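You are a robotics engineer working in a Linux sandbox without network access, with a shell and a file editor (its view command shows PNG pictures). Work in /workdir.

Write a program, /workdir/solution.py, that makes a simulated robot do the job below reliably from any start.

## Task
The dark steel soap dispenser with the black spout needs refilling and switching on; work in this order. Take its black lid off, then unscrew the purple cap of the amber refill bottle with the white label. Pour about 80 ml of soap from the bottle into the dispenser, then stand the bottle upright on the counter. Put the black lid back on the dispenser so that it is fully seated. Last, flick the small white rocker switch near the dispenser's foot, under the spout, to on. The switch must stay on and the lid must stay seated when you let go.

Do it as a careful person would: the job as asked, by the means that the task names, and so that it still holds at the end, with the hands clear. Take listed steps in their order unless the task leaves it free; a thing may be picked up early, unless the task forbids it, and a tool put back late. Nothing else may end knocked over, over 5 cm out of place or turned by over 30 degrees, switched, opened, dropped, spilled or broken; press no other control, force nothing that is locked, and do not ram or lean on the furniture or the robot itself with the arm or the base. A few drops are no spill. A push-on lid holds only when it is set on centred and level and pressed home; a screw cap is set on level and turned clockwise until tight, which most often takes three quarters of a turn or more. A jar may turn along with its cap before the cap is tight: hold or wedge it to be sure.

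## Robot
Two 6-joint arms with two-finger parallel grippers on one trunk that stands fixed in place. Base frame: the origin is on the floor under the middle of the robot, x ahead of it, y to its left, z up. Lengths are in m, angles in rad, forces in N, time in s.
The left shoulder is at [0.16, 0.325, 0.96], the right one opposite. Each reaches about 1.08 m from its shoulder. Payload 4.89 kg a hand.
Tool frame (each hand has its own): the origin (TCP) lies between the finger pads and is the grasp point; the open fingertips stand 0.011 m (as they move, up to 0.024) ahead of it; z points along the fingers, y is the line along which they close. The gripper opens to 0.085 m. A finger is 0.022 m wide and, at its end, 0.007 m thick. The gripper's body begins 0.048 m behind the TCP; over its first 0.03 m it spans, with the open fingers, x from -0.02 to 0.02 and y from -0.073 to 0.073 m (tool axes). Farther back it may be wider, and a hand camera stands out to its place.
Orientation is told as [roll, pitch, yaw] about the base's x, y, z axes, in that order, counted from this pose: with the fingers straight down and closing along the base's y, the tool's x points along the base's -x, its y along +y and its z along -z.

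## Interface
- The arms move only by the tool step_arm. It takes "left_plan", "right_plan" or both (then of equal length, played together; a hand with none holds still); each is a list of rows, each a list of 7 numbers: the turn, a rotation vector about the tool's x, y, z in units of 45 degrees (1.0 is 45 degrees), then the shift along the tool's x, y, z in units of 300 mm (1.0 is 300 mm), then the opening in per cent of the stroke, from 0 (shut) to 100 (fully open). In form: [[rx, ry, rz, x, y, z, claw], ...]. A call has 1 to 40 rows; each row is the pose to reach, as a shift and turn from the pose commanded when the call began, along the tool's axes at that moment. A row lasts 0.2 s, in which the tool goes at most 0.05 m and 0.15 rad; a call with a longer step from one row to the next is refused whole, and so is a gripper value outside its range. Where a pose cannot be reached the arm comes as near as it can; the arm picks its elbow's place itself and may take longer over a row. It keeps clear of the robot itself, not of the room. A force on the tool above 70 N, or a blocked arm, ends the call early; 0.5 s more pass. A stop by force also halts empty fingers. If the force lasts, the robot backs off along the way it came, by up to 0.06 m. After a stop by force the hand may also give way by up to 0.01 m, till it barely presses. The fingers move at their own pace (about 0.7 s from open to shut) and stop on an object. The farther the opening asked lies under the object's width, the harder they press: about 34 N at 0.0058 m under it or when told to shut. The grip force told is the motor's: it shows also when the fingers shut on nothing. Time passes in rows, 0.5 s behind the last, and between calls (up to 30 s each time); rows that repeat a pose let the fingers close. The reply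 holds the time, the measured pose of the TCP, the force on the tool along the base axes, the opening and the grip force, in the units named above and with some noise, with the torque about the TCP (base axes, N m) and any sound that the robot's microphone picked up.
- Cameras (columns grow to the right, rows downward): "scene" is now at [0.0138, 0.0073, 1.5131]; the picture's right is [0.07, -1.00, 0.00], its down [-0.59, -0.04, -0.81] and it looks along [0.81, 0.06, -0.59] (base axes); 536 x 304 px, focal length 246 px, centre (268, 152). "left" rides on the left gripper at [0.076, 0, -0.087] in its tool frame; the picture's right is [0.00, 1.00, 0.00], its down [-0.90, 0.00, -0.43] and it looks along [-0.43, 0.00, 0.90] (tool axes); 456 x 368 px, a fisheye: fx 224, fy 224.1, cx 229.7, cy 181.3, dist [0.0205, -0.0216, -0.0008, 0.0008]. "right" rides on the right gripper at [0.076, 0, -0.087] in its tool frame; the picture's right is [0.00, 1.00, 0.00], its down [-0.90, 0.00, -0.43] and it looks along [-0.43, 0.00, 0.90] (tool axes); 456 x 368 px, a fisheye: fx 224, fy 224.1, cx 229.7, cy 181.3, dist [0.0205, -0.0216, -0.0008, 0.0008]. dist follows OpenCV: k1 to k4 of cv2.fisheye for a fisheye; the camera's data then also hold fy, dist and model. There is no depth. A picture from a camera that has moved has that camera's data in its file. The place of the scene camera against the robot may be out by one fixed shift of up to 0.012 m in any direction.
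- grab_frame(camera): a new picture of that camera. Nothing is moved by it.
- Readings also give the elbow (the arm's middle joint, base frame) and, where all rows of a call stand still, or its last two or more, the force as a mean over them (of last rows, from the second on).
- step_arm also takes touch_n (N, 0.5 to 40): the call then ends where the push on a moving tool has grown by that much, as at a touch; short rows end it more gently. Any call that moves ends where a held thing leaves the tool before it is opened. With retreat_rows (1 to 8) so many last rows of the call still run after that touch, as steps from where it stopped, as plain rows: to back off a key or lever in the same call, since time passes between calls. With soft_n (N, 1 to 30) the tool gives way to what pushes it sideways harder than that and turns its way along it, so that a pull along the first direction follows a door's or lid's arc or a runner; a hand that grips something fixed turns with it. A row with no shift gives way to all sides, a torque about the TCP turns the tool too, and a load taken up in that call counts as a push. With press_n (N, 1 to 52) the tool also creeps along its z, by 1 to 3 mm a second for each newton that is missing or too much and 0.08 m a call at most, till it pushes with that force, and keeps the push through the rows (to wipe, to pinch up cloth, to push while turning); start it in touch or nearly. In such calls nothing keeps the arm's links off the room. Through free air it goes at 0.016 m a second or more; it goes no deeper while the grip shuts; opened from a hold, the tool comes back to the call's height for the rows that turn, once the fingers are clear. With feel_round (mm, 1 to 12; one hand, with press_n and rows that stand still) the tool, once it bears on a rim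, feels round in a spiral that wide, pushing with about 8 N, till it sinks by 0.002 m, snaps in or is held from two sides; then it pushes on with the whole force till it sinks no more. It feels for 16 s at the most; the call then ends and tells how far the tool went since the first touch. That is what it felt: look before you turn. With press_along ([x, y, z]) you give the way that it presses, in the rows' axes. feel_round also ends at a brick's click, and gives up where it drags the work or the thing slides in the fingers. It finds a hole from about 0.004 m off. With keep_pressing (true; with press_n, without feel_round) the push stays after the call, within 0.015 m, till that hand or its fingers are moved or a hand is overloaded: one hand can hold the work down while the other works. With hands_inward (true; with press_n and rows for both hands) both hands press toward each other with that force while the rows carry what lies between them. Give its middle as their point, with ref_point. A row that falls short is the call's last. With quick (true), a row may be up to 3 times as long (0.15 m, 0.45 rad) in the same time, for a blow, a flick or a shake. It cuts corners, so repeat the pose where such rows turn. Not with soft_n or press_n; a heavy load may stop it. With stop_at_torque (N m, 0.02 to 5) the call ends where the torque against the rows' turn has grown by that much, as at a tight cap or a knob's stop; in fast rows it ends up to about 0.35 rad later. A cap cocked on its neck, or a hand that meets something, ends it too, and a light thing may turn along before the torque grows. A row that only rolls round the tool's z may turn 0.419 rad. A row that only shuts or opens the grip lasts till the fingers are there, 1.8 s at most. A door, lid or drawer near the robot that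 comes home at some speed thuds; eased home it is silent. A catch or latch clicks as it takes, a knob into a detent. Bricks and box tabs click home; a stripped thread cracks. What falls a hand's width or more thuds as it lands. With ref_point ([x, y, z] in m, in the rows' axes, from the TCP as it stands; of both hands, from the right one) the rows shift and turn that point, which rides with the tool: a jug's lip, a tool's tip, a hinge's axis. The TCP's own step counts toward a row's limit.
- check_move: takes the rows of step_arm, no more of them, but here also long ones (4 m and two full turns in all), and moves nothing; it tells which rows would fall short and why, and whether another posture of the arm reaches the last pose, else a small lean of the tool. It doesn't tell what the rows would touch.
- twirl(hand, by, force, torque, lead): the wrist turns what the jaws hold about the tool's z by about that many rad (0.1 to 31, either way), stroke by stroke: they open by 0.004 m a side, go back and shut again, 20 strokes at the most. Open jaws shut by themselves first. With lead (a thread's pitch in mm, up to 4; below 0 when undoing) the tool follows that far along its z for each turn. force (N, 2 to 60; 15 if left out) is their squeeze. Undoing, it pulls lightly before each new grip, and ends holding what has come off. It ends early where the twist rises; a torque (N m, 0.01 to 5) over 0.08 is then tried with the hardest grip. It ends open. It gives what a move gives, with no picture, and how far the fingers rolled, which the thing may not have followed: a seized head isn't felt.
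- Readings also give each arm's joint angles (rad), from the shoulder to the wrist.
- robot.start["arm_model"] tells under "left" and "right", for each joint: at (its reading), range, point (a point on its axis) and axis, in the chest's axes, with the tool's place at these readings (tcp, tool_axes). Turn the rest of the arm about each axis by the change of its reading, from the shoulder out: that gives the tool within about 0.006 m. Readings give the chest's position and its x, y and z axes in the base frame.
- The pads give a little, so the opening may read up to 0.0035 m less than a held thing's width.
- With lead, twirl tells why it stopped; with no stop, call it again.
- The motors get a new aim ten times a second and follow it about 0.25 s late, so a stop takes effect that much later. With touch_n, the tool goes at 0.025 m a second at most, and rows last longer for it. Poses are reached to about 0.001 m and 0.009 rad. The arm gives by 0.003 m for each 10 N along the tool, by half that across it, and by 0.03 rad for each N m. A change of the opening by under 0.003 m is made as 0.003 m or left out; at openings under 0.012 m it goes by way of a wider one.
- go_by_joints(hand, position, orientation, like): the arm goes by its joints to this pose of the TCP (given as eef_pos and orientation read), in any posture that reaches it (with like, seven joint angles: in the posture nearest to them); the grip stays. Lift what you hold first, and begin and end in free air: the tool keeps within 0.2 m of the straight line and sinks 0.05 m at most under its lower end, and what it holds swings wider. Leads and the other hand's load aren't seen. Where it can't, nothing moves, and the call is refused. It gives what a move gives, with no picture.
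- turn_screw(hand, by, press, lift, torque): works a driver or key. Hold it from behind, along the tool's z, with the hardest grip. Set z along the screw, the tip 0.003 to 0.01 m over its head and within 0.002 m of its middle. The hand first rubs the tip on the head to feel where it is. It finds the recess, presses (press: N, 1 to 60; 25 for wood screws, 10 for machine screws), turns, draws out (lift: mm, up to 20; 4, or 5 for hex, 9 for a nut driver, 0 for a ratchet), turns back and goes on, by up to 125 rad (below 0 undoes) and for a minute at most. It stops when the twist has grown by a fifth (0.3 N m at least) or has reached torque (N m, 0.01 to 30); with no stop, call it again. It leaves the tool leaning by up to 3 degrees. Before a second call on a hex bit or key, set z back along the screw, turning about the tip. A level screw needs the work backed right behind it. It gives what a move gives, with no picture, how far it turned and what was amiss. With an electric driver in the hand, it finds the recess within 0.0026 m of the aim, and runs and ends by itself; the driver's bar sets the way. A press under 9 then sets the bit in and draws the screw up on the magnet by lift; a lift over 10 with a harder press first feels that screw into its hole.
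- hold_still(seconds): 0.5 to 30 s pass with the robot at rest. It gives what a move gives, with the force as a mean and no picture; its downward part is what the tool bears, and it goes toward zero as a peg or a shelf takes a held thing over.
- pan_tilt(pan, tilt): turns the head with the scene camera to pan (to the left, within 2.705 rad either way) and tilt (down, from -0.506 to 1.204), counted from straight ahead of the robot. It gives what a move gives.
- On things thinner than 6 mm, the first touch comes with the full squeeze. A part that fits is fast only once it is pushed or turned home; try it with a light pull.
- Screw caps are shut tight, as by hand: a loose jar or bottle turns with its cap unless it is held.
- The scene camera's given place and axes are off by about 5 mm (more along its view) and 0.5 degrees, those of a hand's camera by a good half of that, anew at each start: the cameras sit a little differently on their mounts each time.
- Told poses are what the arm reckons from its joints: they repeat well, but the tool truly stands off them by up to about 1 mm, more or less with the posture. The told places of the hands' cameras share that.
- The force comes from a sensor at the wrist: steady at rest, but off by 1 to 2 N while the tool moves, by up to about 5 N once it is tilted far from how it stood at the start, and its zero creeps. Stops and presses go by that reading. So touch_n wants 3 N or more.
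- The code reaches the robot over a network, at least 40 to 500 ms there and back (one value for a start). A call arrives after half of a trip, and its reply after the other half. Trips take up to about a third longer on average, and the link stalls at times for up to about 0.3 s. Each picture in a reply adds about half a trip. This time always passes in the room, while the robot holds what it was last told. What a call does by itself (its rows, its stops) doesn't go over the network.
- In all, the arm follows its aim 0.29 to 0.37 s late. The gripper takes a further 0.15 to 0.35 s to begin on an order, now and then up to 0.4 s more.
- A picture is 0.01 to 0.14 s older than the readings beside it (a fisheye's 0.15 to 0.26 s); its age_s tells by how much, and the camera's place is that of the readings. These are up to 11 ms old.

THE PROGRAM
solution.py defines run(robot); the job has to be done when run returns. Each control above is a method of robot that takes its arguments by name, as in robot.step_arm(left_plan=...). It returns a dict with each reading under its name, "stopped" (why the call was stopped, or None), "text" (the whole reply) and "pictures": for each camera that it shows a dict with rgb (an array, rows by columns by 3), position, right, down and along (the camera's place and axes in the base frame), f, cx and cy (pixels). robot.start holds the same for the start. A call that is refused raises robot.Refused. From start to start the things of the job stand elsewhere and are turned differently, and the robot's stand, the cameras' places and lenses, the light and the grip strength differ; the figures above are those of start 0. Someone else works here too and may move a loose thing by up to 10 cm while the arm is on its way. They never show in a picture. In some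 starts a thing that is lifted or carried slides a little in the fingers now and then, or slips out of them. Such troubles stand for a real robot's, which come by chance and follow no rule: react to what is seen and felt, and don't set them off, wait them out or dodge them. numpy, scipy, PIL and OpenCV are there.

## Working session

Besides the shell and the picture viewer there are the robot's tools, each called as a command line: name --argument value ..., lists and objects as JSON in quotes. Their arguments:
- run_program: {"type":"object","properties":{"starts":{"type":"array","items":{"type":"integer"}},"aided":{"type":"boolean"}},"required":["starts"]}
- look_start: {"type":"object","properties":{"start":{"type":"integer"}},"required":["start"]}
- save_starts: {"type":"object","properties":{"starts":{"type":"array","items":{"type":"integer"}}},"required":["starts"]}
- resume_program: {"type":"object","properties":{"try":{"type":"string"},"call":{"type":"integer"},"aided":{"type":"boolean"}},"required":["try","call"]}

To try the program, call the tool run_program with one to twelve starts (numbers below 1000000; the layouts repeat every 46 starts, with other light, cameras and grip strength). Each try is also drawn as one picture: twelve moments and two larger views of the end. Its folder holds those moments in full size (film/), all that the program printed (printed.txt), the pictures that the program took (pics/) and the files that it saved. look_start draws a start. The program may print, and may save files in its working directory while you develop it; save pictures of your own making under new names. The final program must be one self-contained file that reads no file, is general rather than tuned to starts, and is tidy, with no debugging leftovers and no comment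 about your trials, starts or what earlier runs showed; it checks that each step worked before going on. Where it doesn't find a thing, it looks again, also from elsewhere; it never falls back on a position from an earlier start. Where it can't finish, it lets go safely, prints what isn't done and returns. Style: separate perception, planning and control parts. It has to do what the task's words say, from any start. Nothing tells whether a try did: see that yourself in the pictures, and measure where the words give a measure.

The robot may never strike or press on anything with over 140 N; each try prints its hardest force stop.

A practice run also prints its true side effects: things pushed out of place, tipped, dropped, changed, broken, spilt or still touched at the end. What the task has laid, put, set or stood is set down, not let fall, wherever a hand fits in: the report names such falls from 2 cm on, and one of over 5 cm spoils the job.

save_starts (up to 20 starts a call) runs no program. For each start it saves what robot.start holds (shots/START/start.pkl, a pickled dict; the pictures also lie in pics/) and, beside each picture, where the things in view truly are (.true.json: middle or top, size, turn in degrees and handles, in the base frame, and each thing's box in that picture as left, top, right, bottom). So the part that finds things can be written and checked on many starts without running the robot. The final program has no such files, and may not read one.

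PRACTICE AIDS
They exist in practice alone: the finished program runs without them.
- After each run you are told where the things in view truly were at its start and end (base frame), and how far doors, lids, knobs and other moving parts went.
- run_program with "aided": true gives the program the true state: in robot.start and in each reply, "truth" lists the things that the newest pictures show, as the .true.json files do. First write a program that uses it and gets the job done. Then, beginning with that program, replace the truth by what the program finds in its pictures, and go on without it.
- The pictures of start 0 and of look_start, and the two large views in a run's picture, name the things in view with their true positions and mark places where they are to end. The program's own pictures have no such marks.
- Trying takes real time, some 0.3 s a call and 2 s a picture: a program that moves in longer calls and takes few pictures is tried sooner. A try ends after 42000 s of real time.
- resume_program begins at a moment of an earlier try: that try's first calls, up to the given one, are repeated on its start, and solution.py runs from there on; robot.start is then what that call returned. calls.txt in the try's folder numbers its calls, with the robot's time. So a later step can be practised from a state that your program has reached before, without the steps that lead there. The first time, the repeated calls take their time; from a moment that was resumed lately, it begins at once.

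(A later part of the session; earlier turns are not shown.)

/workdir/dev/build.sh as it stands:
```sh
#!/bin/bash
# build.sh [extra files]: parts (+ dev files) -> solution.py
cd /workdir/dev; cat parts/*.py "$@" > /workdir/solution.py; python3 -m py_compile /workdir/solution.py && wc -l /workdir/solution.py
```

```bash
cd /workdir; sed -n 1811,2223p solution.py
```

```text
# ======================================================================================

WANTED_ML, SHORT_ML = 80.0, 7.0
CLEAR_LEVEL = 4.0  # lead of the best soap level over any other
SETBACKS_ALLOWED = 8
TROUBLES = (Setback, ArithmeticError, LookupError, ValueError, cv2.error)


class Job:
    """The steps. Each can be begun again after `recover`, whatever part of it was done before."""

    def __init__(self, robot):
        self.driver = Driver(robot)
        self.scene = Scene(self.driver, {hand: Arm(robot.start, hand) for hand in OTHER})
        self.hands = Hands(self.driver, self.scene)
        self.home = self.left_at = None  # where the dispenser belongs, and where the robot last left it
        self.bottle_home = self.first_level = None
        self.tilt_reached, self.pours_failed = 0.0, 0
        self.lid_loose = self.switched = False

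    def steps(self):
        return [self.find_things, self.take_lid_off, self.unscrew_cap, self.pour_soap, self.seat_lid,
                self.switch_on, self.put_dispenser_back]

    # ---- finding and making room

    def find_things(self):
        """find the dispenser and the bottle"""
        driver, scene, views = self.driver, self.scene, []
        driver.call("pan_tilt", pan=0.0, tilt=0.62)
        if driver.pose(RIGHT).axes[2, 2] < -0.9:
            driver.move(RIGHT, Pose(np.array([0.45, -0.45, 1.25]), FINGERS_DOWN), 0.04)
            driver.go_by_joints(RIGHT, PARKED[RIGHT], scene.arms[RIGHT].joints(PARKED[RIGHT]))
        for lookouts in LOOKOUTS:
            for hand in OTHER:
                for pose in (lookouts[hand], PARKED[hand]):
                    driver.move(hand, pose, 0.04)
                    if pose is lookouts[hand] or lookouts is LOOKOUTS[0]:
                        views.append(scene.view(hand, WORKSPACE))
            if scene.survey(views + [scene.view("scene", WORKSPACE)]):
                self.home = self.left_at = scene.places["dispenser"]
                self.bottle_home = scene.places["bottle"].at
                return
        raise Setback("they are not in sight")

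    def recover(self):
        """Empties and parks the hands, and finds everything anew."""
        scene, hands, driver = self.scene, self.hands, self.driver
        if not scene.counter:
            return
        last = {name: place.at for name, place in scene.places.items()}
        for hand in OTHER:
            if scene.carried(hand):
                last[scene.loads[hand].name] = driver.pose(hand).at
        self.clear_hands()
        last.update({name: place.at for name, place in scene.places.items()})
        for name in ("dispenser", "bottle"):
            require(hands.find(name, last.get(name, WORKSPACE)), f"the {name} does not stand anywhere in sight")
        self.left_at = self.left_at or scene.places["dispenser"]
        if self.lid_loose:
            scene.places.pop("lid", None)
            lies_about = hands.find("lid", last.get("lid", last["dispenser"]))
            scene.reshape("dispenser", OPEN_DISPENSER if lies_about else CLOSED_DISPENSER)
        if scene.shapes["bottle"] is OPEN_BOTTLE:
            scene.places.pop("cap", None)
            bottle = scene.places["bottle"]
            if not hands.find("cap", last.get("cap", bottle.at)) and is_capped(scene.view(RIGHT, bottle.at), bottle):
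                scene.reshape("bottle", CAPPED_BOTTLE)

    def clear_hands(self):
        order = sorted(OTHER, key=lambda hand: bool(self.scene.loads[hand]) + (hand == RIGHT) / 2)
        for hand in order:
            self.hands.free(hand)
            self.hands.try_travel(hand, PARKED[hand])
        for hand in order:
            self.hands.park(hand)
            self.driver.grip(hand, WIDE_OPEN)

    def dispenser_home(self):
        """Where the dispenser belongs; if someone else moves it, that place moves along."""
        here = self.scene.places.get("dispenser")
        if not (here and self.left_at):
            return self.home
        return Pose.standing(self.home.at + here.at - self.left_at.at, self.home.yaw + here.yaw - self.left_at.yaw)

    def reserved(self, **radii):
        """Balls over the place that the dispenser goes back to, and of the given radii round standing things."""
        places = self.scene.places
        surroundings = [(*places[name].at, radius) for name, radius in radii.items() if name in places]
        return np.vstack([placed(CARRIED["dispenser"], self.dispenser_home()), *surroundings])

    def carry_dispenser(self, place):
        self.home, self.left_at = self.dispenser_home(), None
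        self.hands.set_down(LEFT, place)
        self.left_at = self.scene.places["dispenser"]

    def move_bottle(self, plan):
        self.hands.grasp(RIGHT, "bottle", plan_bottle_grasp)
        place = at_a_pinch(plan, self.scene.world, self.scene.loads[RIGHT])
        self.hands.set_down(RIGHT, require(place, "there is no place for the bottle"))

    def stand_bottle_clear(self, wish, *volumes):
        clear_of = np.vstack([self.reserved(), *volumes])
        self.move_bottle(lambda world, load: plan_bottle_place(world, load, world.spots_for("bottle", wish, clear_of)))
        self.hands.release(RIGHT)

    def bring_within_reach(self, *needs):
        """Moves the dispenser if, and only as far as, the planners in `needs` cannot find a way otherwise."""
        world = self.scene.world.without_arms()
        if not all(need(world.having(bottle=None)) for need in needs):
            self.clear_hands()
            place = require(at_a_pinch(plan_dispenser_place, world, needs), "the dispenser is out of reach")
            self.hands.grasp(LEFT, "dispenser", lambda world: plan_body_grip(world, place))
            self.carry_dispenser(place)
            self.hands.release(LEFT)
            self.hands.park(LEFT)

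    # ---- opening

    def take_lid_off(self):
        """take the lid off"""
        scene, hands, driver = self.scene, self.hands, self.driver
        if "lid" in scene.places:
            return
        self.bring_within_reach(plan_steadying, plan_pour, plan_twist_place)
        if not plan_steadying(scene.world):
            hold = at_a_pinch(plan_steadying, scene.world.having(bottle=None))
            require(hold, "there is no room to hold the dispenser")
            swept = scene.world.with_arm(RIGHT, way_in(hold, STANDOFF[RIGHT]), WIDE_OPEN).bulk[RIGHT]
            self.stand_bottle_clear(scene.places["bottle"].at, swept)
        hands.grasp(RIGHT, "dispenser", plan_steadying)
        hands.approach(LEFT, "dispenser", plan_lid_pull)
        hands.close(LEFT, "lid", scene.places["dispenser"] @ LID_SEAT)
        self.lid_loose = True
        driver.push(LEFT, UP * 0.035, 0.0015)
        scene.check_load(LEFT)
        require(abs(driver.force(LEFT)[2]) < 4, "the lid does not come off")
        scene.reshape("dispenser", OPEN_DISPENSER)
        self.lay_lid_aside()
        hands.release(RIGHT)
        hands.park(LEFT)

    def lay_lid_aside(self):
        """Lays the lid toward the left arm, clear of the places that the dispenser and the bottle will need."""
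        scene = self.scene
        twist_place = plan_twist_place(scene.world.without_arms().having(bottle=None))
        keep = [self.reserved()] + ([[(*twist_place.at, 0.06)]] if twist_place else [])
        wish = scene.places["dispenser"].at + 0.16 * heading(deg(125))
        self.hands.lay_aside(LEFT, wish, np.vstack(keep), plan_lid_pick)
        scene.track("lid", LEFT)

    def unscrew_cap(self):
        """unscrew the cap"""
        scene, hands, driver = self.scene, self.hands, self.driver
        if self.first_level is None:
            self.first_level = self.gauge_full_bottle()
        if scene.shapes["bottle"] is OPEN_BOTTLE:
            return
        self.bring_within_reach(plan_twist_place)
        hands.grasp(RIGHT, "bottle", plan_bottle_grasp)
        if not plan_twist(scene.world):
            self.move_bottle(plan_twist_place)
        hands.approach(LEFT, "bottle", plan_twist, CAP_STANDOFF)
        replies = (driver.call("twirl", hand=LEFT, by=-7, force=30, torque=2, lead=-3) for _ in range(3))
        require(any("still held" in reply["text"] for reply in replies), "the cap does not come off its thread")
        scene.reshape("bottle", OPEN_BOTTLE)
        hands.close(LEFT, "cap", Pose(driver.pose(LEFT).at - UP * (CAP_GRIP_HEIGHT - CAP_BOTTOM)))
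        driver.move(LEFT, driver.pose(LEFT).raised(0.022), 0.004, touch_n=8)
        scene.check_load(LEFT)
        hands.lay_aside(LEFT, scene.places["bottle"].at + 0.12 * heading(deg(90)), self.reserved(lid=0.08))

    # ---- pouring

    def gauge_soap(self, highest):
        """The level in the standing bottle and how clearly it shows, from one side after another."""
        scene, sightings, level, lead = self.scene, [], 0.0, 0.0
        for hand in (RIGHT, LEFT):
            self.hands.park(OTHER[hand])
            looks = plan_looks(scene.world, hand, scene.places["bottle"].at + UP * 0.05, 0.26, deg(58))
            for _ in self.hands.visit(hand, looks):
                place = scene.track("bottle", hand)
                if shows_inside(scene.seen_in["bottle"][-1], place):
                    sightings.append((scene.seen_in["bottle"][-1], place))
                    level, lead = measure_level(sightings, highest)
                if len(sightings) >= (2 if lead >= CLEAR_LEVEL else 3):
                    self.hands.park(LEFT)
                    return level, lead
        self.hands.park(LEFT)
        return level, lead

    def gauge_full_bottle(self):
        """Turns the label out of the way if need be."""
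        hands = self.hands
        for _ in range(3):
            level, lead = self.gauge_soap(0.11)
            if lead >= CLEAR_LEVEL / 2:
                return level
            hands.grasp(RIGHT, "bottle", lambda world: plan_bottle_grasp(world, SWINGS_DOWN))
            self.move_bottle(plan_bottle_turn)
            hands.release(RIGHT)
        raise Setback("the soap's level does not show")

    def pour_soap(self):
        """pour the soap and stand the bottle on the counter"""
        keep = (self.first_level - BOTTLE_FLOOR) * ML_PER_METRE - WANTED_ML
        tilt = tilt_leaving(keep)
        for _ in range(4):
            if self.tilt_reached:
                level, lead = self.gauge_soap(self.first_level + 0.002)
                left = (level - BOTTLE_FLOOR) * ML_PER_METRE
                if lead < CLEAR_LEVEL / 2 or left < max(keep, 0) + SHORT_ML or self.tilt_reached >= STEEPEST:
                    self.hands.park(RIGHT)
                    return
                tilt = min(self.tilt_reached + tilt_leaving(keep) - tilt_leaving(left), STEEPEST)
            self.tip_bottle(tilt)
            self.stand_bottle()
        raise Setback("too little soap comes out")

    def tip_bottle(self, tilt):
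        """Rolls the bottle over the dispenser to the angle at which all but the wanted amount stays in."""
        scene, hands, driver = self.scene, self.hands, self.driver
        self.bring_within_reach(plan_pour)
        hands.grasp(RIGHT, "bottle", plan_bottle_grasp)
        dispenser = scene.places["dispenser"]
        plan = at_a_pinch(plan_watched_pour, scene.world, scene.loads[RIGHT], driver.pose(RIGHT), self.pours_failed)
        pour, looks = require(plan, "there is no room to pour")
        self.pours_failed += 1
        require(next(hands.visit(LEFT, looks), None), "there is no view of the dispenser")
        self.confirm_dispenser(dispenser)
        hands.travel(RIGHT, pour.pose(scene.places["dispenser"], hands.lift(RIGHT).seat, 0.0))
        tilts = [0.0, deg(60), deg(85), tilt]
        try:
            for start, end in zip(tilts, tilts[1:]):
                self.roll_bottle(pour, start, end, scene.check_load(RIGHT).seat, self.confirm_dispenser(dispenser))
            self.tilt_reached, self.pours_failed = tilt, self.pours_failed - 1
            driver.wait(12)
        finally:
            self.right_bottle(pour)

    def confirm_dispenser(self, planned_for):
        place = self.scene.track("dispenser", LEFT)
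        require(planned_for.gap_to(place)[0] < 0.02, "the dispenser has been moved")
        return place

    def roll_bottle(self, pour, start, end, seat, dispenser):
        tilts = np.linspace(start, end, int(abs(end - start) / deg(4)) + 2)
        self.driver.follow(RIGHT, [pour.pose(dispenser, seat, tilt) for tilt in tilts])

    def right_bottle(self, pour):
        """Rolls the bottle back the way it came, pausing for the last drops."""
        if self.scene.holds(RIGHT, "bottle"):
            seat = self.scene.loads[RIGHT].seat
            tilt = (self.driver.pose(RIGHT) @ seat).lean
            dispenser = Pose(self.driver.pose(RIGHT).at - pour.pose(Pose(np.zeros(3)), seat, tilt).at)
            self.roll_bottle(pour, tilt, min(tilt, deg(75)), seat, dispenser)
            self.driver.wait(1.5)
            self.roll_bottle(pour, min(tilt, deg(75)), 0.0, seat, dispenser)

    def stand_bottle(self):
        """Stands the bottle about where it was, but clear of the hand's way to the switch."""
        scene = self.scene
        switching = plan_switching(scene.world.having(bottle=None))
        keep = [self.reserved(dispenser=0.13, lid=0.13)]
        if switching:
            _, place, poke = switching
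            keep.append(scene.world.with_arm(RIGHT, poke.sweep(place), 0.0).bulk[RIGHT] + [0, 0, 0, AMPLE])
        self.stand_bottle_clear(self.bottle_home, *keep)

    # ---- closing and switching on

    def seat_lid(self):
        """put the lid back on"""
        scene, hands = self.scene, self.hands
        if not self.lid_loose:
            return
        self.take_lid_off()
        self.bring_within_reach(plan_lid_fetch, plan_lid_pull)
        if not at_a_pinch(plan_lid_pick, scene.world):
            scene.put("lid", scene.places["lid"].turned(UP * np.pi))  # the oval fits either way round
        if not at_a_pinch(plan_lid_pick, scene.world):
            hands.grasp(LEFT, "lid", plan_lid_fetch)
            self.lay_lid_aside()
        hands.grasp(LEFT, "lid", plan_lid_pick)
        if is_upturned(scene.seen_in["lid"], scene.places["lid"]):
            self.turn_lid_over()
            raise Setback("the lid lay upside down")
        hands.lift(LEFT)
        scene.put("dispenser", scene.places["dispenser"])
        for aside, height in ((0.05, 0.045), (0.035, 0.035), (0.0, 0.03)):
            over = scene.places["dispenser"] @ LID_SEAT @ scene.check_load(LEFT).seat.inverse()
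            lookout = over.shifted(UP * height - aside * unit(over.axes[:, 0] * [1, 1, 0]))
            if hands.try_travel(LEFT, lookout) or not aside:
                scene.track("dispenser", LEFT)
        offsets = [np.zeros(3), *ring([0.003], 0.0, count=6)]
        require(any(self.press_lid(offset) for offset in offsets), "the lid does not snap on")
        self.lid_loose = False
        scene.reshape("dispenser", CLOSED_DISPENSER)
        hands.release(LEFT)

    def turn_lid_over(self):
        """Takes the held lid anew at a slant, stands it on its edge past the upright, and lets it tip over."""
        scene, hands, driver = self.scene, self.hands, self.driver
        hands.lay_aside(LEFT, scene.places["lid"].at, self.reserved(), plan_overturning_grip)
        hands.grasp(LEFT, "lid", plan_overturning_grip)
        load = hands.lift(LEFT)
        driver.move(LEFT, driver.pose(LEFT).raised(LID_RADII[0]), 0.01)
        place = at_a_pinch(plan_overturning, scene.world, load, driver.pose(LEFT))
        hands.set_down(LEFT, require(place, "there is no room to turn the lid over"))
        hands.release(LEFT)

    def press_lid(self, offset):
        """Sets the lid on the rim and presses ever harder; tells whether it snapped in or holds against a pull."""
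        scene, hands, driver = self.scene, self.hands, self.driver
        goal = scene.places["dispenser"] @ LID_SEAT.shifted(offset) @ scene.check_load(LEFT).seat.inverse()
        require(driver.pose(LEFT).gap_to(goal)[0] < 0.05, "the dispenser has been moved")
        driver.move(LEFT, goal.raised(0.015), 0.008)
        driver.move(LEFT, goal.raised(0.01), 0.008)
        require(driver.push(LEFT, -UP * 0.022, 0.0012, touch_n=4), "the lid did not meet the rim")
        driver.sounds.clear()
        for newtons in (18, 30, 48):
            hands.bear_down(LEFT, newtons)
            if "snap" in driver.sounds:
                hands.bear_down(LEFT, 3)
                return True
        hands.bear_down(LEFT, 3)
        if driver.push(LEFT, UP * 0.008, 0.001, touch_n=5) and driver.force(LEFT)[2] < -1.5:
            hands.bear_down(LEFT, 30)
            hands.bear_down(LEFT, 3)
            return True
        return False

    def switch_on(self):
        """flick the switch on"""
        scene, hands, driver = self.scene, self.hands, self.driver
        if self.switched:
            return
        hands.grasp(LEFT, "dispenser", lambda world: (plan_switching(world) or [None])[0])
        plan = at_a_pinch(plan_switching, scene.world, [driver.pose(LEFT)])
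        _, place, poke = require(plan, "the switch is out of reach")
        if max(place.gap_to(scene.places["dispenser"])) > 0.001:
            self.carry_dispenser(place)
        driver.grip(RIGHT, 0.0)
        hands.bear_down(LEFT, 12)
        for back in (POKE_STANDOFF, 0.03):
            hands.travel(RIGHT, poke.ready(scene.places["dispenser"]).backed(back))
            scene.track("dispenser", RIGHT, close=True)
        driver.move(RIGHT, poke.ready(scene.places["dispenser"]).backed(0.03))
        for hold, push, higher in ((12, 10, 0.0), (28, 20, 0.0), (28, 20, 0.003), (45, 36, 0.001)):
            hands.bear_down(LEFT, hold)
            if self.poke_switch(poke, push, higher):
                break
        driver.move(RIGHT, poke.ready(scene.places["dispenser"]).backed(POKE_STANDOFF))
        hands.bear_down(LEFT, 3)
        require(self.switched, "the switch did not click")
        scene.sensor_live = True
        hands.park(RIGHT)

    def poke_switch(self, poke, newtons, higher):
        driver, dispenser = self.driver, self.scene.places["dispenser"].raised(higher)
        driver.sounds.clear()
        driver.push(RIGHT, poke.ready(dispenser).at - driver.pose(RIGHT).at, 0.005, touch_n=6)
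        pressed = poke.pose(dispenser, 0.009 + 0.0003 * newtons)
        driver.push(RIGHT, pressed.at - driver.pose(RIGHT).at, 0.001, touch_n=newtons)
        self.switched = "click" in driver.sounds
        driver.move(RIGHT, poke.pose(dispenser, -0.018), 0.008)
        return self.switched

    def put_dispenser_back(self):
        """leave the dispenser where it stood, with the hands clear"""
        scene, hands = self.scene, self.hands
        home = self.dispenser_home()
        distance, angle = scene.places["dispenser"].gap_to(home)
        if distance > 0.015 or angle > deg(8):
            world = scene.world.having(beam=None)
            if scene.loads[LEFT] and moving_room(world, self.driver.pose(LEFT), home, setting_room) < MARGIN:
                hands.release(LEFT)
            if not scene.loads[LEFT]:
                home = require(at_a_pinch(plan_way_home, world, home), "its place is out of reach")
                hands.grasp(LEFT, "dispenser", lambda world: plan_body_grip(world.having(beam=None), home))
            self.carry_dispenser(home)
        if scene.loads[LEFT]:
            hands.release(LEFT)
        scene.track("dispenser", LEFT)
        hands.park(LEFT)

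    def give_up(self):
        """Sets down what is still held, straight down if need be, and takes the hands away."""
        for hand in OTHER if self.scene.counter else ():
            with contextlib.suppress(*TROUBLES):
                self.hands.free(hand)
            with contextlib.suppress(*TROUBLES):
                if self.scene.loads[hand]:
                    any(self.driver.push(hand, -UP * 0.06, touch_n=4) for _ in range(6))
                    self.hands.release(hand)
                self.hands.park(hand)


def run(robot):
    job = Job(robot)
    pending, setbacks, upset = job.steps(), 0, False
    while pending:
        try:
            if upset:
                job.recover()
            upset = False
            pending[0]()
            pending.pop(0)
        except TROUBLES as trouble:
            setbacks, upset = setbacks + 1, True
            if setbacks > SETBACKS_ALLOWED:
                job.give_up()
                print(f"Stopped: {trouble}. Not done: {'; '.join(step.__doc__ for step in pending)}.")
                return
```

```bash
cd /workdir/dev; cat wrap.py; cat lg.sh; grep -n -i "truth\|start [0-9]\|debug\|print(" ../solution.py
```

```text
# ---------------- dev wrapper ----------------
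import pickle as _pk, traceback as _tb, time as _tm, os as _os
_LOG = open('log.txt', 'w')
_T = {}; _VIEWS = []; _ST = {'n': 0, 't': 0, 'fit': Match(None, 0, 0)}
def log(*a):
    _LOG.write(f"[{_ST['n']} {_ST['t']:.0f}] " + ' '.join(str(x) for x in a) + '\n'); _LOG.flush()
def _r(v, k=1000, d=1): return np.round(np.asarray(v, float) * k, d).tolist()
_NAMES = {'dispenser': 'sensor soap dispenser', 'bottle': 'soap refill bottle', 'lid': 'dispenser lid', 'cap': 'bottle cap'}
class _Proxy:
    def __init__(s, robot):
        s.r = robot; s.Refused = robot.Refused; s.start = robot.start; s.note(robot.start)
    def note(s, reply):
        for t in reply.get('truth') or []:
            old = _T.get(t['name'])
            if old and t['name'] in _NAMES.values() and np.linalg.norm(np.subtract(t['centre'], old['centre'])) > 0.003 and t['name'] not in _ST.get('held', ()):
                log('   moved', t['name'], _r(np.subtract(t['centre'], old['centre']), d=0), t.get('yaw'), old.get('yaw'))
            _T[t['name']] = t
        _ST['fresh'] = [t['name'] for t in reply.get('truth') or []]
    def __getattr__(s, name):
        def f(**kw):
            _ST['n'] += 1
            reply = getattr(s.r, name)(**kw); s.note(reply); _ST['t'] = reply.get('time', _ST['t'])
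            ex = [l for l in reply['text'].split('\n') if l.startswith(('heard',))]
            if (reply.get('stopped') and 'as much as was asked' not in reply['stopped']) or ex or name == 'twirl': log('   ', name, str(reply.get('stopped'))[:90], ex, reply['text'].split('\n')[0][:200] if name == 'twirl' else '')
            return reply
        return f
def _true(name):
    key = _NAMES.get(name) or next((k for k in _T if 'cap' in k), None)
    t = _T.get(key)
    if not t: return None
    c = np.array(t['centre'], float)
    if name == 'dispenser':
        yaw = np.radians(t['yaw'] - 90); c = c - 0.0375 * heading(yaw); c[2] -= 0.086
        return Pose.standing(c, yaw)
    return Pose.standing(c - UP * {'bottle': 0.099, 'lid': 0.007, 'cap': 0.008}[name], np.radians(t.get('yaw', 0) - 90))
def _err(name, pose):
    t = _true(name)
    if t is None: return ''
    mid = {'bottle': 0.099}.get(name, 0)
    return f"err {_r(pose.point(UP * mid) - t.at - UP * mid)} yaw {_r(wrap(pose.yaw - t.yaw), 57.3) if name in ('dispenser', 'lid') else ''} lean {_r(pose.lean, 57.3)}"
_fit = fit_outline
def fit_outline(*a, **k):
    m = _fit(*a, **k)
    if len(a[1]) == 1 and (len(a) < 5 or len(a[4]) != 4) or 'fit' not in _ST: _ST['fit'] = m
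    return m
_view = Driver.view
def _v(self, camera):
    v = _view(self, camera)
    _VIEWS.append(dict(n=_ST['n'], camera=camera, tool=v.tool and (v.tool.at, v.tool.axes), width=v.width, mount=np.median(self.mounts[camera], axis=0) if camera in OTHER else None, truth=dict(_T), step=_ST.get('step'), pic=_ST['pic']))
    return v
_vi = View.__init__
def _vinit(self, picture, *a, **k):
    _ST['pic'] = dict(picture); _vi(self, picture, *a, **k)
View.__init__ = _vinit
Driver.view = _v
def _hook(cls, name, after):
    f = getattr(cls, name)
    def g(self, *a, **k):
        t0 = _tm.process_time()
        try: r = f(self, *a, **k)
        except Setback as e:
            name in ('track', 'recover') and log(name, [x for x in a if isinstance(x, str)], 'SETBACK', e, 'score', _r(_ST['fit'].score, 1, 2), f'v{len(_VIEWS) - 1}'); raise
        after(self, r, _tm.process_time() - t0, *a, **k); return r
    setattr(cls, name, g)
def _tag(*t):
    if _VIEWS: _VIEWS[-1].setdefault('tags', []).append(t)
def _tracked(s, r, dt, name, hand, *a, **k):
    log('track', name, hand, f"v{len(_VIEWS) - 1} s {_ST['fit'].score:.2f} sh {_ST['fit'].shown:.2f}", _err(name, r), f'{dt:.1f}s' if dt > 1 else ''); _tag('track', name, r.at, r.axes)
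_look = Scene.look_about
def _la(s, name, hand, view, match):
    r = _look(s, name, hand, view, match); log('about', name, hand, f'v{len(_VIEWS) - 3} {match.score:.2f} -> {r.score:.2f}', _r(r.pose.at - s.places[name].at, d=0)); return r
Scene.look_about = _la
_hook(Scene, 'track', _tracked)
_held = fit_held
def fit_held(name, shape, view, expected):
    m = _held(name, shape, view, expected); _ST['fit'] = m; d = expected.gap_to(m.pose)
    if d[0] > .003 or d[1] > .04: log('SLID', name, _r(view.tool.axes.T @ (m.pose.at - expected.at)), _r(d[1], 57.3), f's {m.score:.2f}')
    return m
def _checked(s, r, dt, hand, *a, **k):
    p = s.driver.pose(hand) @ r.seat; _ST['held'] = (_NAMES.get(r.name), {'bottle': 'bottle cap', 'dispenser': 'dispenser lid'}.get(r.name))
    log('load', r.name, f"v{len(_VIEWS) - 1} s {_ST['fit'].score:.2f} sh {_ST['fit'].shown:.2f} w {s.driver.width(hand)}", _err(r.name, p), 'seat', _r(r.seat.at)); _tag('load', r.name, p.at, p.axes)
_hook(Scene, 'check_load', _checked)
_hook(Scene, 'survey', lambda s, r, dt, *a, **k: log('survey', [(n, _err(n, p)) for n, p in s.places.items()], f'{dt:.1f}s'))
_hook(Hands, 'set_down', lambda s, r, dt, hand, place, *a, **k: log('set down', hand, _r(place.at, 1, 3), _r(place.yaw, 57.3, 0), 'F', _r(s.driver.force(hand), 1), f'{dt:.1f}s'))
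_hook(Hands, 'close', lambda s, r, dt, hand, name, *a, **k: log('close', hand, name, s.driver.width(hand), 'z', _r(s.driver.pose(hand).axes[:, 2], 1, 2), 'x', _r(s.driver.pose(hand).axes[:, 0], 1, 2), 'F', _r(s.driver.force(hand), 1)))
_hook(Hands, 'bear_down', lambda s, r, dt, hand, n, *a, **k: log('bear', n, _r(s.driver.force(hand), 1), _r(s.driver.pose(hand).at[2])))
_hook(Hands, 'release', lambda s, r, dt, *a, **k: _ST.update(held=()))
_hook(Hands, 'travel', lambda s, r, dt, hand, *a, **k: dt > 2 and log('travel', hand, f'{dt:.1f}s'))
_hook(Job, 'gauge_soap', lambda s, r, dt, *a, **k: log('gauge', _r(r[0]), _r(r[1], 1), f'v{len(_VIEWS) - 1}'))
_hook(Job, 'tip_bottle', lambda s, r, dt, tilt, **k: log('tipped', _r(tilt, 57.3)))
def _state(job):
    s = job.scene; P = lambda p: (p.at, p.axes)
    return dict(start={k: v for k, v in job.driver.robot.start.items() if k in ('arm_model', 'chest position')}, mounts={h: list(m) for h, m in job.driver.mounts.items()}, opening=dict(job.driver.opening),
                places={n: P(p) for n, p in s.places.items()}, loads={h: l and (l.name, P(l.seat)) for h, l in s.loads.items()},
                counter=s.counter and dict(s.counter.__dict__), shapes={n: next(k for k, v in globals().items() if v is sh and k.isupper()) for n, sh in s.shapes.items()},
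                live=s.sensor_live, job={k: (('P', *P(v)) if isinstance(v, Pose) else v) for k, v in job.__dict__.items() if isinstance(v, (float, int, np.ndarray, type(None), Pose))}, tools={h: P(job.driver.pose(h)) for h in OTHER})
_hook(Hands, 'find', lambda s, r, dt, name, *a, **k: log('find', name, r, f"s {_ST['fit'].score:.2f}", _err(name, s.scene.places[name]) if r else ''))
_hook(Job, 'recover', lambda s, r, dt, *a, **k: (log('recovered'), _ST.update(held=())))
_hook(Job, 'poke_switch', lambda s, r, dt, p, n, h, **k: log('poke', _r(p.angle, 57.3, 0), n, h, r))
_hook(Job, 'carry_dispenser', lambda s, r, dt, p, **k: log('carried disp to', _r(p.at - s.home.at, d=0), _r(wrap(p.yaw - s.home.yaw), 57.3, 0)))
_steps = Job.steps
def _dsteps(job):
    def wrapped(step):
        def g():
            _ST['step'] = step.__name__; log('==', step.__name__); _ST.setdefault('states', []).append((_ST['n'], step.__name__, _state(job)))
            try: return step()
            except Exception as e:
                log('SETBACK', e, '' if isinstance(e, Setback) else _tb.format_exc()[-400:], [l.name for l in _tb.extract_tb(e.__traceback__) if l.name not in 'g f require'][-4:]); _ST['states'].append((_ST['n'], 'setback', _state(job))); raise
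        g.__name__ = step.__name__; g.__doc__ = step.__doc__
        return g
    return [wrapped(s) for s in _steps(job)][_ST.get('skip', 0):]
Job.steps = _dsteps
SETBACKS_ALLOWED = 3
_run = run
def run(robot):
    try: _run(_Proxy(robot))
    except Exception: print(_tb.format_exc()[-100:]); log('\n'.join(l for l in _tb.format_exc().split('\n') if '^' not in l and 'File' not in l and 'f(self' not in l))
    finally: _pk.dump(dict(views=_VIEWS, states=_ST.get('states')), open('data.pkl', 'wb'))
#!/bin/bash
# compact log: drops good track/load lines
for d in /workdir/runs/$1*; do echo "#### $(basename $d)"; python3 - $d/log.txt <<'P'
import sys,re
out=[]
for l in open(sys.argv[1]):
    l=l.rstrip()
    m=re.search(r'(track|load) .* s ([\d.]+) sh.*err \[([-\d.]+), ([-\d.]+), ([-\d.]+)\]',l)
    if m and float(m[2])>=.4 and max(abs(float(m[k])) for k in (3,4,5))<(4.5 if 'bottle' in l else 3.2): continue
    if re.search(r'\] (set down|close|bear|==|survey)|heard: pop|still held',l) and 'SETBACK' not in l:
        if '==' in l: out.append('|'+l.split('== ')[1][:6]+'@'+l[1:].split()[0])
        continue
    if re.search(r'moved .* \[-?[0-4]\.0, -?[0-4]\.0, -?\d\.0\]|moved dispenser lid \[-?[01]\.0, -?[01]\.0, 3\d\.0\]',l): continue
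    if 'about' in l and re.search(r'\[-?[0-4]\.0, -?[0-4]\.0, -?\d\.0\]',l) and float(re.search(r'-> ([\d.]+)',l)[1])>=.42: continue
    if 'heard' in l and ('snap' in l or 'click' in l) and 'thud' not in l: out.append(' '+re.search(r'heard: ([^\']*)',l)[1]); continue
    if re.search(r'\] (gauge|tipped|poke|carried)',l): out.append(' '+l.split('] ',1)[1]); continue
    if not l.strip() or re.match(r'\s+(try:|step\(\)|raise|return )|.*Traceback',l): continue
    out.append('\n'+re.sub(r'\s+',' ',l)[:150])
print(''.join(out))
P
done
2222:                print(f"Stopped: {trouble}. Not done: {'; '.join(step.__doc__ for step in pending)}.")
```

```bash
cd /workdir/dev; ./build.sh wrap.py
```

```text
2343 /workdir/solution.py
```

run_program --starts '[48,49,50,57,61,62]'

```text
start 48: the program ran to its end; ended at 411 s after 211 calls; force stops 0; side effects: none; picture: runs/036_start48/film.png
truly, at the start (base frame, m): sensor soap dispenser middle [0.71, 0.143, 0.961], turned -73.0 degrees; soap refill bottle middle [0.674, -0.039, 0.974], turned 5.0 degrees; counter top [0.98, -0.38, 0.875], turned 180.0 degrees; bottle cap middle [0.674, -0.039, 1.068], turned 5.0 degrees
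truly, at the end (base frame, m): sensor soap dispenser middle [0.713, 0.143, 0.961], turned -73.0 degrees; soap refill bottle middle [0.792, -0.042, 0.974], turned 0.0 degrees; counter top [0.98, -0.38, 0.875], turned 180.0 degrees; dispenser lid middle [0.749, 0.154, 1.032], turned -74.0 degrees; water jug middle [0.782, 0.428, 0.945], turned 20.0 degrees; silver ring middle [0.916, -0.428, 0.882], turned 180.0 degrees
truly, parts that move: dispenser switch turns from -9 (shut) to 9 (open) degrees: -9 at the start, -9 to 9 on the way, 9 at the end; care chest top drawer slides from 0 (shut) to 360 (open) mm: 0 at the start, 0 to 0 on the way, 0 at the end; makeup chest top drawer slides from 0 (shut) to 360 (open) mm: 0 at the start, 0 to 0 on the way, 0 at the end; roller switch turns from -9 (shut) to 9 (open) degrees: -9 at the start, -9 to -9 on the way, -9 at the end; care chest middle drawer slides from 0 (shut) to 360 (open) mm: 0 at the start, 0 to 0 on the way, 0 at the end; hair dryer switch slides from 0 (shut) to 22 (open) mm: 0 at the start, 0 to 0 on the way, 0 at the end; flosser dial turns from 0 (shut) to 160 (open) degrees: 0 at the start, 0 to 0 on the way, 0 at the end; makeup chest middle drawer slides from 0 (shut) to 360 (open) mm: 0 at the start, 0 to 0 on the way, 0 at the end

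start 49: the program ran to its end; ended at 316 s after 185 calls; force stops 0; side effects: none; picture: runs/036_start49/film.png
truly, at the start (base frame, m): sensor soap dispenser middle [0.786, 0.146, 0.961], turned -47.0 degrees; soap refill bottle middle [0.899, -0.265, 0.974], turned 177.0 degrees; counter top [1.08, -0.38, 0.875], turned 180.0 degrees
truly, at the end (base frame, m): sensor soap dispenser middle [0.787, 0.143, 0.961], turned -46.0 degrees; soap refill bottle middle [0.904, -0.264, 0.974], turned 176.0 degrees; counter top [1.08, -0.38, 0.875], turned 180.0 degrees; dispenser lid middle [0.814, 0.169, 1.032], turned -46.0 degrees; bottle cap middle [0.744, 0.43, 0.883], turned 89.0 degrees; water jug middle [0.882, 0.428, 0.945], turned 20.0 degrees
truly, parts that move: care chest top drawer slides from 0 (shut) to 360 (open) mm: 0 at the start, 0 to 0 on the way, 0 at the end; care chest middle drawer slides from 0 (shut) to 360 (open) mm: 0 at the start, 0 to 0 on the way, 0 at the end; dispenser switch turns from -9 (shut) to 9 (open) degrees: -9 at the start, -9 to 9 on the way, 9 at the end; flosser dial turns from 0 (shut) to 160 (open) degrees: 0 at the start, 0 to 0 on the way, 0 at the end; hair dryer switch slides from 0 (shut) to 22 (open) mm: 0 at the start, 0 to 0 on the way, 0 at the end; makeup chest top drawer slides from 0 (shut) to 360 (open) mm: 0 at the start, 0 to 0 on the way, 0 at the end; makeup chest middle drawer slides from 0 (shut) to 360 (open) mm: 0 at the start, 0 to 0 on the way, 0 at the end; roller switch turns from -9 (shut) to 9 (open) degrees: -9 at the start, -9 to -9 on the way, -9 at the end

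start 50: the program ran to its end; ended at 391 s after 197 calls; force stops 0; side effects: none; picture: runs/036_start50/film.png
truly, at the start (base frame, m): sensor soap dispenser middle [0.828, 0.075, 0.961], turned -116.0 degrees; soap refill bottle middle [0.74, -0.281, 0.974], turned 176.0 degrees; counter top [0.98, -0.38, 0.875], turned 180.0 degrees
truly, at the end (base frame, m): sensor soap dispenser middle [0.824, 0.073, 0.961], turned -108.0 degrees; soap refill bottle middle [0.76, -0.28, 0.974], turned 176.0 degrees; counter top [0.98, -0.38, 0.875], turned 180.0 degrees; water jug middle [0.782, 0.428, 0.945], turned 20.0 degrees; bottle cap middle [0.669, 0.288, 0.883], turned 173.0 degrees; dispenser lid middle [0.86, 0.062, 1.032], turned -109.0 degrees
truly, parts that move: care chest top drawer slides from 0 (shut) to 360 (open) mm: 0 at the start, 0 to 0 on the way, 0 at the end; roller set lid turns from 0 (shut) to 100 (open) degrees: -0 at the start, -0 to -0 on the way, -0 at the end; hair dryer switch slides from 0 (shut) to 22 (open) mm: 0 at the start, 0 to 0 on the way, 0 at the end; roller switch turns from -9 (shut) to 9 (open) degrees: -9 at the start, -9 to -9 on the way, -9 at the end; dispenser switch turns from -9 (shut) to 9 (open) degrees: -9 at the start, -9 to 9 on the way, 9 at the end; care chest middle drawer slides from 0 (shut) to 360 (open) mm: 0 at the start, 0 to 0 on the way, 0 at the end; makeup chest top drawer slides from 0 (shut) to 360 (open) mm: 0 at the start, 0 to 0 on the way, 0 at the end; makeup chest middle drawer slides from 0 (shut) to 360 (open) mm: 0 at the start, 0 to 0 on the way, 0 at the end

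start 57: the program ran to its end; ended at 332 s after 186 calls; force stops 0; side effects: none; picture: runs/036_start57/film.png
truly, at the start (base frame, m): sensor soap dispenser middle [0.794, 0.13, 0.961], turned -84.0 degrees; soap refill bottle middle [0.845, -0.215, 0.974], turned -154.0 degrees; counter top [1.03, -0.33, 0.875], turned 180.0 degrees
truly, at the end (base frame, m): sensor soap dispenser middle [0.795, 0.131, 0.961], turned -84.0 degrees; soap refill bottle middle [0.866, -0.213, 0.974], turned -151.0 degrees; counter top [1.03, -0.33, 0.875], turned 180.0 degrees; dispenser lid middle [0.833, 0.135, 1.032], turned -83.0 degrees; bottle cap middle [0.704, 0.404, 0.883], turned 158.0 degrees; water jug middle [0.832, 0.478, 0.945], turned 20.0 degrees
truly, parts that move: care chest top drawer slides from 0 (shut) to 360 (open) mm: 0 at the start, 0 to 0 on the way, 0 at the end; makeup chest top drawer slides from 0 (shut) to 360 (open) mm: 0 at the start, 0 to 0 on the way, 0 at the end; dispenser switch turns from -9 (shut) to 9 (open) degrees: -9 at the start, -9 to 9 on the way, 9 at the end; roller switch turns from -9 (shut) to 9 (open) degrees: -9 at the start, -9 to -9 on the way, -9 at the end; care chest middle drawer slides from 0 (shut) to 360 (open) mm: 0 at the start, 0 to 0 on the way, 0 at the end; hair dryer switch slides from 0 (shut) to 22 (open) mm: 0 at the start, 0 to 0 on the way, 0 at the end; makeup chest middle drawer slides from 0 (shut) to 360 (open) mm: 0 at the start, 0 to 0 on the way, 0 at the end; cleaner button slides from 0 (shut) to 3 (open) mm: -0 at the start, -0 to -0 on the way, -0 at the end

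start 61: the program ran to its end; ended at 434 s after 220 calls; force stops 0; side effects: none; picture: runs/036_start61/film.png
truly, at the start (base frame, m): sensor soap dispenser middle [0.832, 0.134, 0.961], turned -170.0 degrees; soap refill bottle middle [0.719, -0.389, 0.974], turned -133.0 degrees; counter top [1.03, -0.38, 0.875], turned 180.0 degrees; bottle cap middle [0.719, -0.389, 1.068], turned -133.0 degrees; dispenser lid middle [0.839, 0.097, 1.032], turned -170.0 degrees
truly, at the end (base frame, m): sensor soap dispenser middle [0.831, 0.135, 0.961], turned -170.0 degrees; soap refill bottle middle [0.719, -0.391, 0.974], turned 177.0 degrees; counter top [1.03, -0.38, 0.875], turned 180.0 degrees; dispenser lid middle [0.837, 0.098, 1.032], turned -172.0 degrees; water jug middle [0.832, 0.428, 0.945], turned 20.0 degrees
truly, parts that move: care chest top drawer slides from 0 (shut) to 360 (open) mm: 0 at the start, 0 to 0 on the way, 0 at the end; care chest middle drawer slides from 0 (shut) to 360 (open) mm: 0 at the start, 0 to 0 on the way, 0 at the end; roller switch turns from -9 (shut) to 9 (open) degrees: -9 at the start, -9 to -9 on the way, -9 at the end; hair dryer switch slides from 0 (shut) to 22 (open) mm: 0 at the start, 0 to 0 on the way, 0 at the end; jet button slides from 0 (shut) to 3 (open) mm: -0 at the start, -0 to -0 on the way, -0 at the end; dispenser switch turns from -9 (shut) to 9 (open) degrees: -9 at the start, -9 to 9 on the way, 9 at the end; flosser dial turns from 0 (shut) to 160 (open) degrees: 0 at the start, 0 to 0 on the way, 0 at the end; makeup chest top drawer slides from 0 (shut) to 360 (open) mm: 0 at the start, 0 to 0 on the way, 0 at the end

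start 62: the program ran to its end; ended at 491 s after 225 calls; force stops 0; side effects: none; picture: runs/036_start62/film.png
truly, at the start (base frame, m): sensor soap dispenser middle [0.708, 0.156, 0.961], turned -162.0 degrees; soap refill bottle middle [0.725, -0.108, 0.974], turned -115.0 degrees; counter top [0.98, -0.38, 0.875], turned -180.0 degrees; bottle cap middle [0.725, -0.108, 1.068], turned -115.0 degrees
truly, at the end (base frame, m): sensor soap dispenser middle [0.709, 0.154, 0.961], turned -162.0 degrees; soap refill bottle middle [0.726, -0.106, 0.974], turned -115.0 degrees; counter top [0.98, -0.38, 0.875], turned -180.0 degrees; dispenser lid middle [0.721, 0.118, 1.032], turned -168.0 degrees; water jug middle [0.782, 0.428, 0.945], turned 20.0 degrees; bottle cap middle [0.653, 0.505, 0.883], turned 137.0 degrees
truly, parts that move: care chest top drawer slides from 0 (shut) to 360 (open) mm: 0 at the start, 0 to 0 on the way, 0 at the end; care chest middle drawer slides from 0 (shut) to 360 (open) mm: 0 at the start, 0 to 0 on the way, 0 at the end; hair dryer switch slides from 0 (shut) to 22 (open) mm: 0 at the start, 0 to 0 on the way, 0 at the end; flosser dial turns from 0 (shut) to 160 (open) degrees: 0 at the start, 0 to 0 on the way, 0 at the end; jet button slides from 0 (shut) to 3 (open) mm: -0 at the start, -0 to -0 on the way, -0 at the end; dispenser switch turns from -9 (shut) to 9 (open) degrees: -9 at the start, -9 to 9 on the way, 9 at the end; makeup chest top drawer slides from 0 (shut) to 360 (open) mm: 0 at the start, 0 to 0 on the way, 0 at the end; makeup chest middle drawer slides from 0 (shut) to 360 (open) mm: 0 at the start, 0 to 0 on the way, 0 at the end
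```

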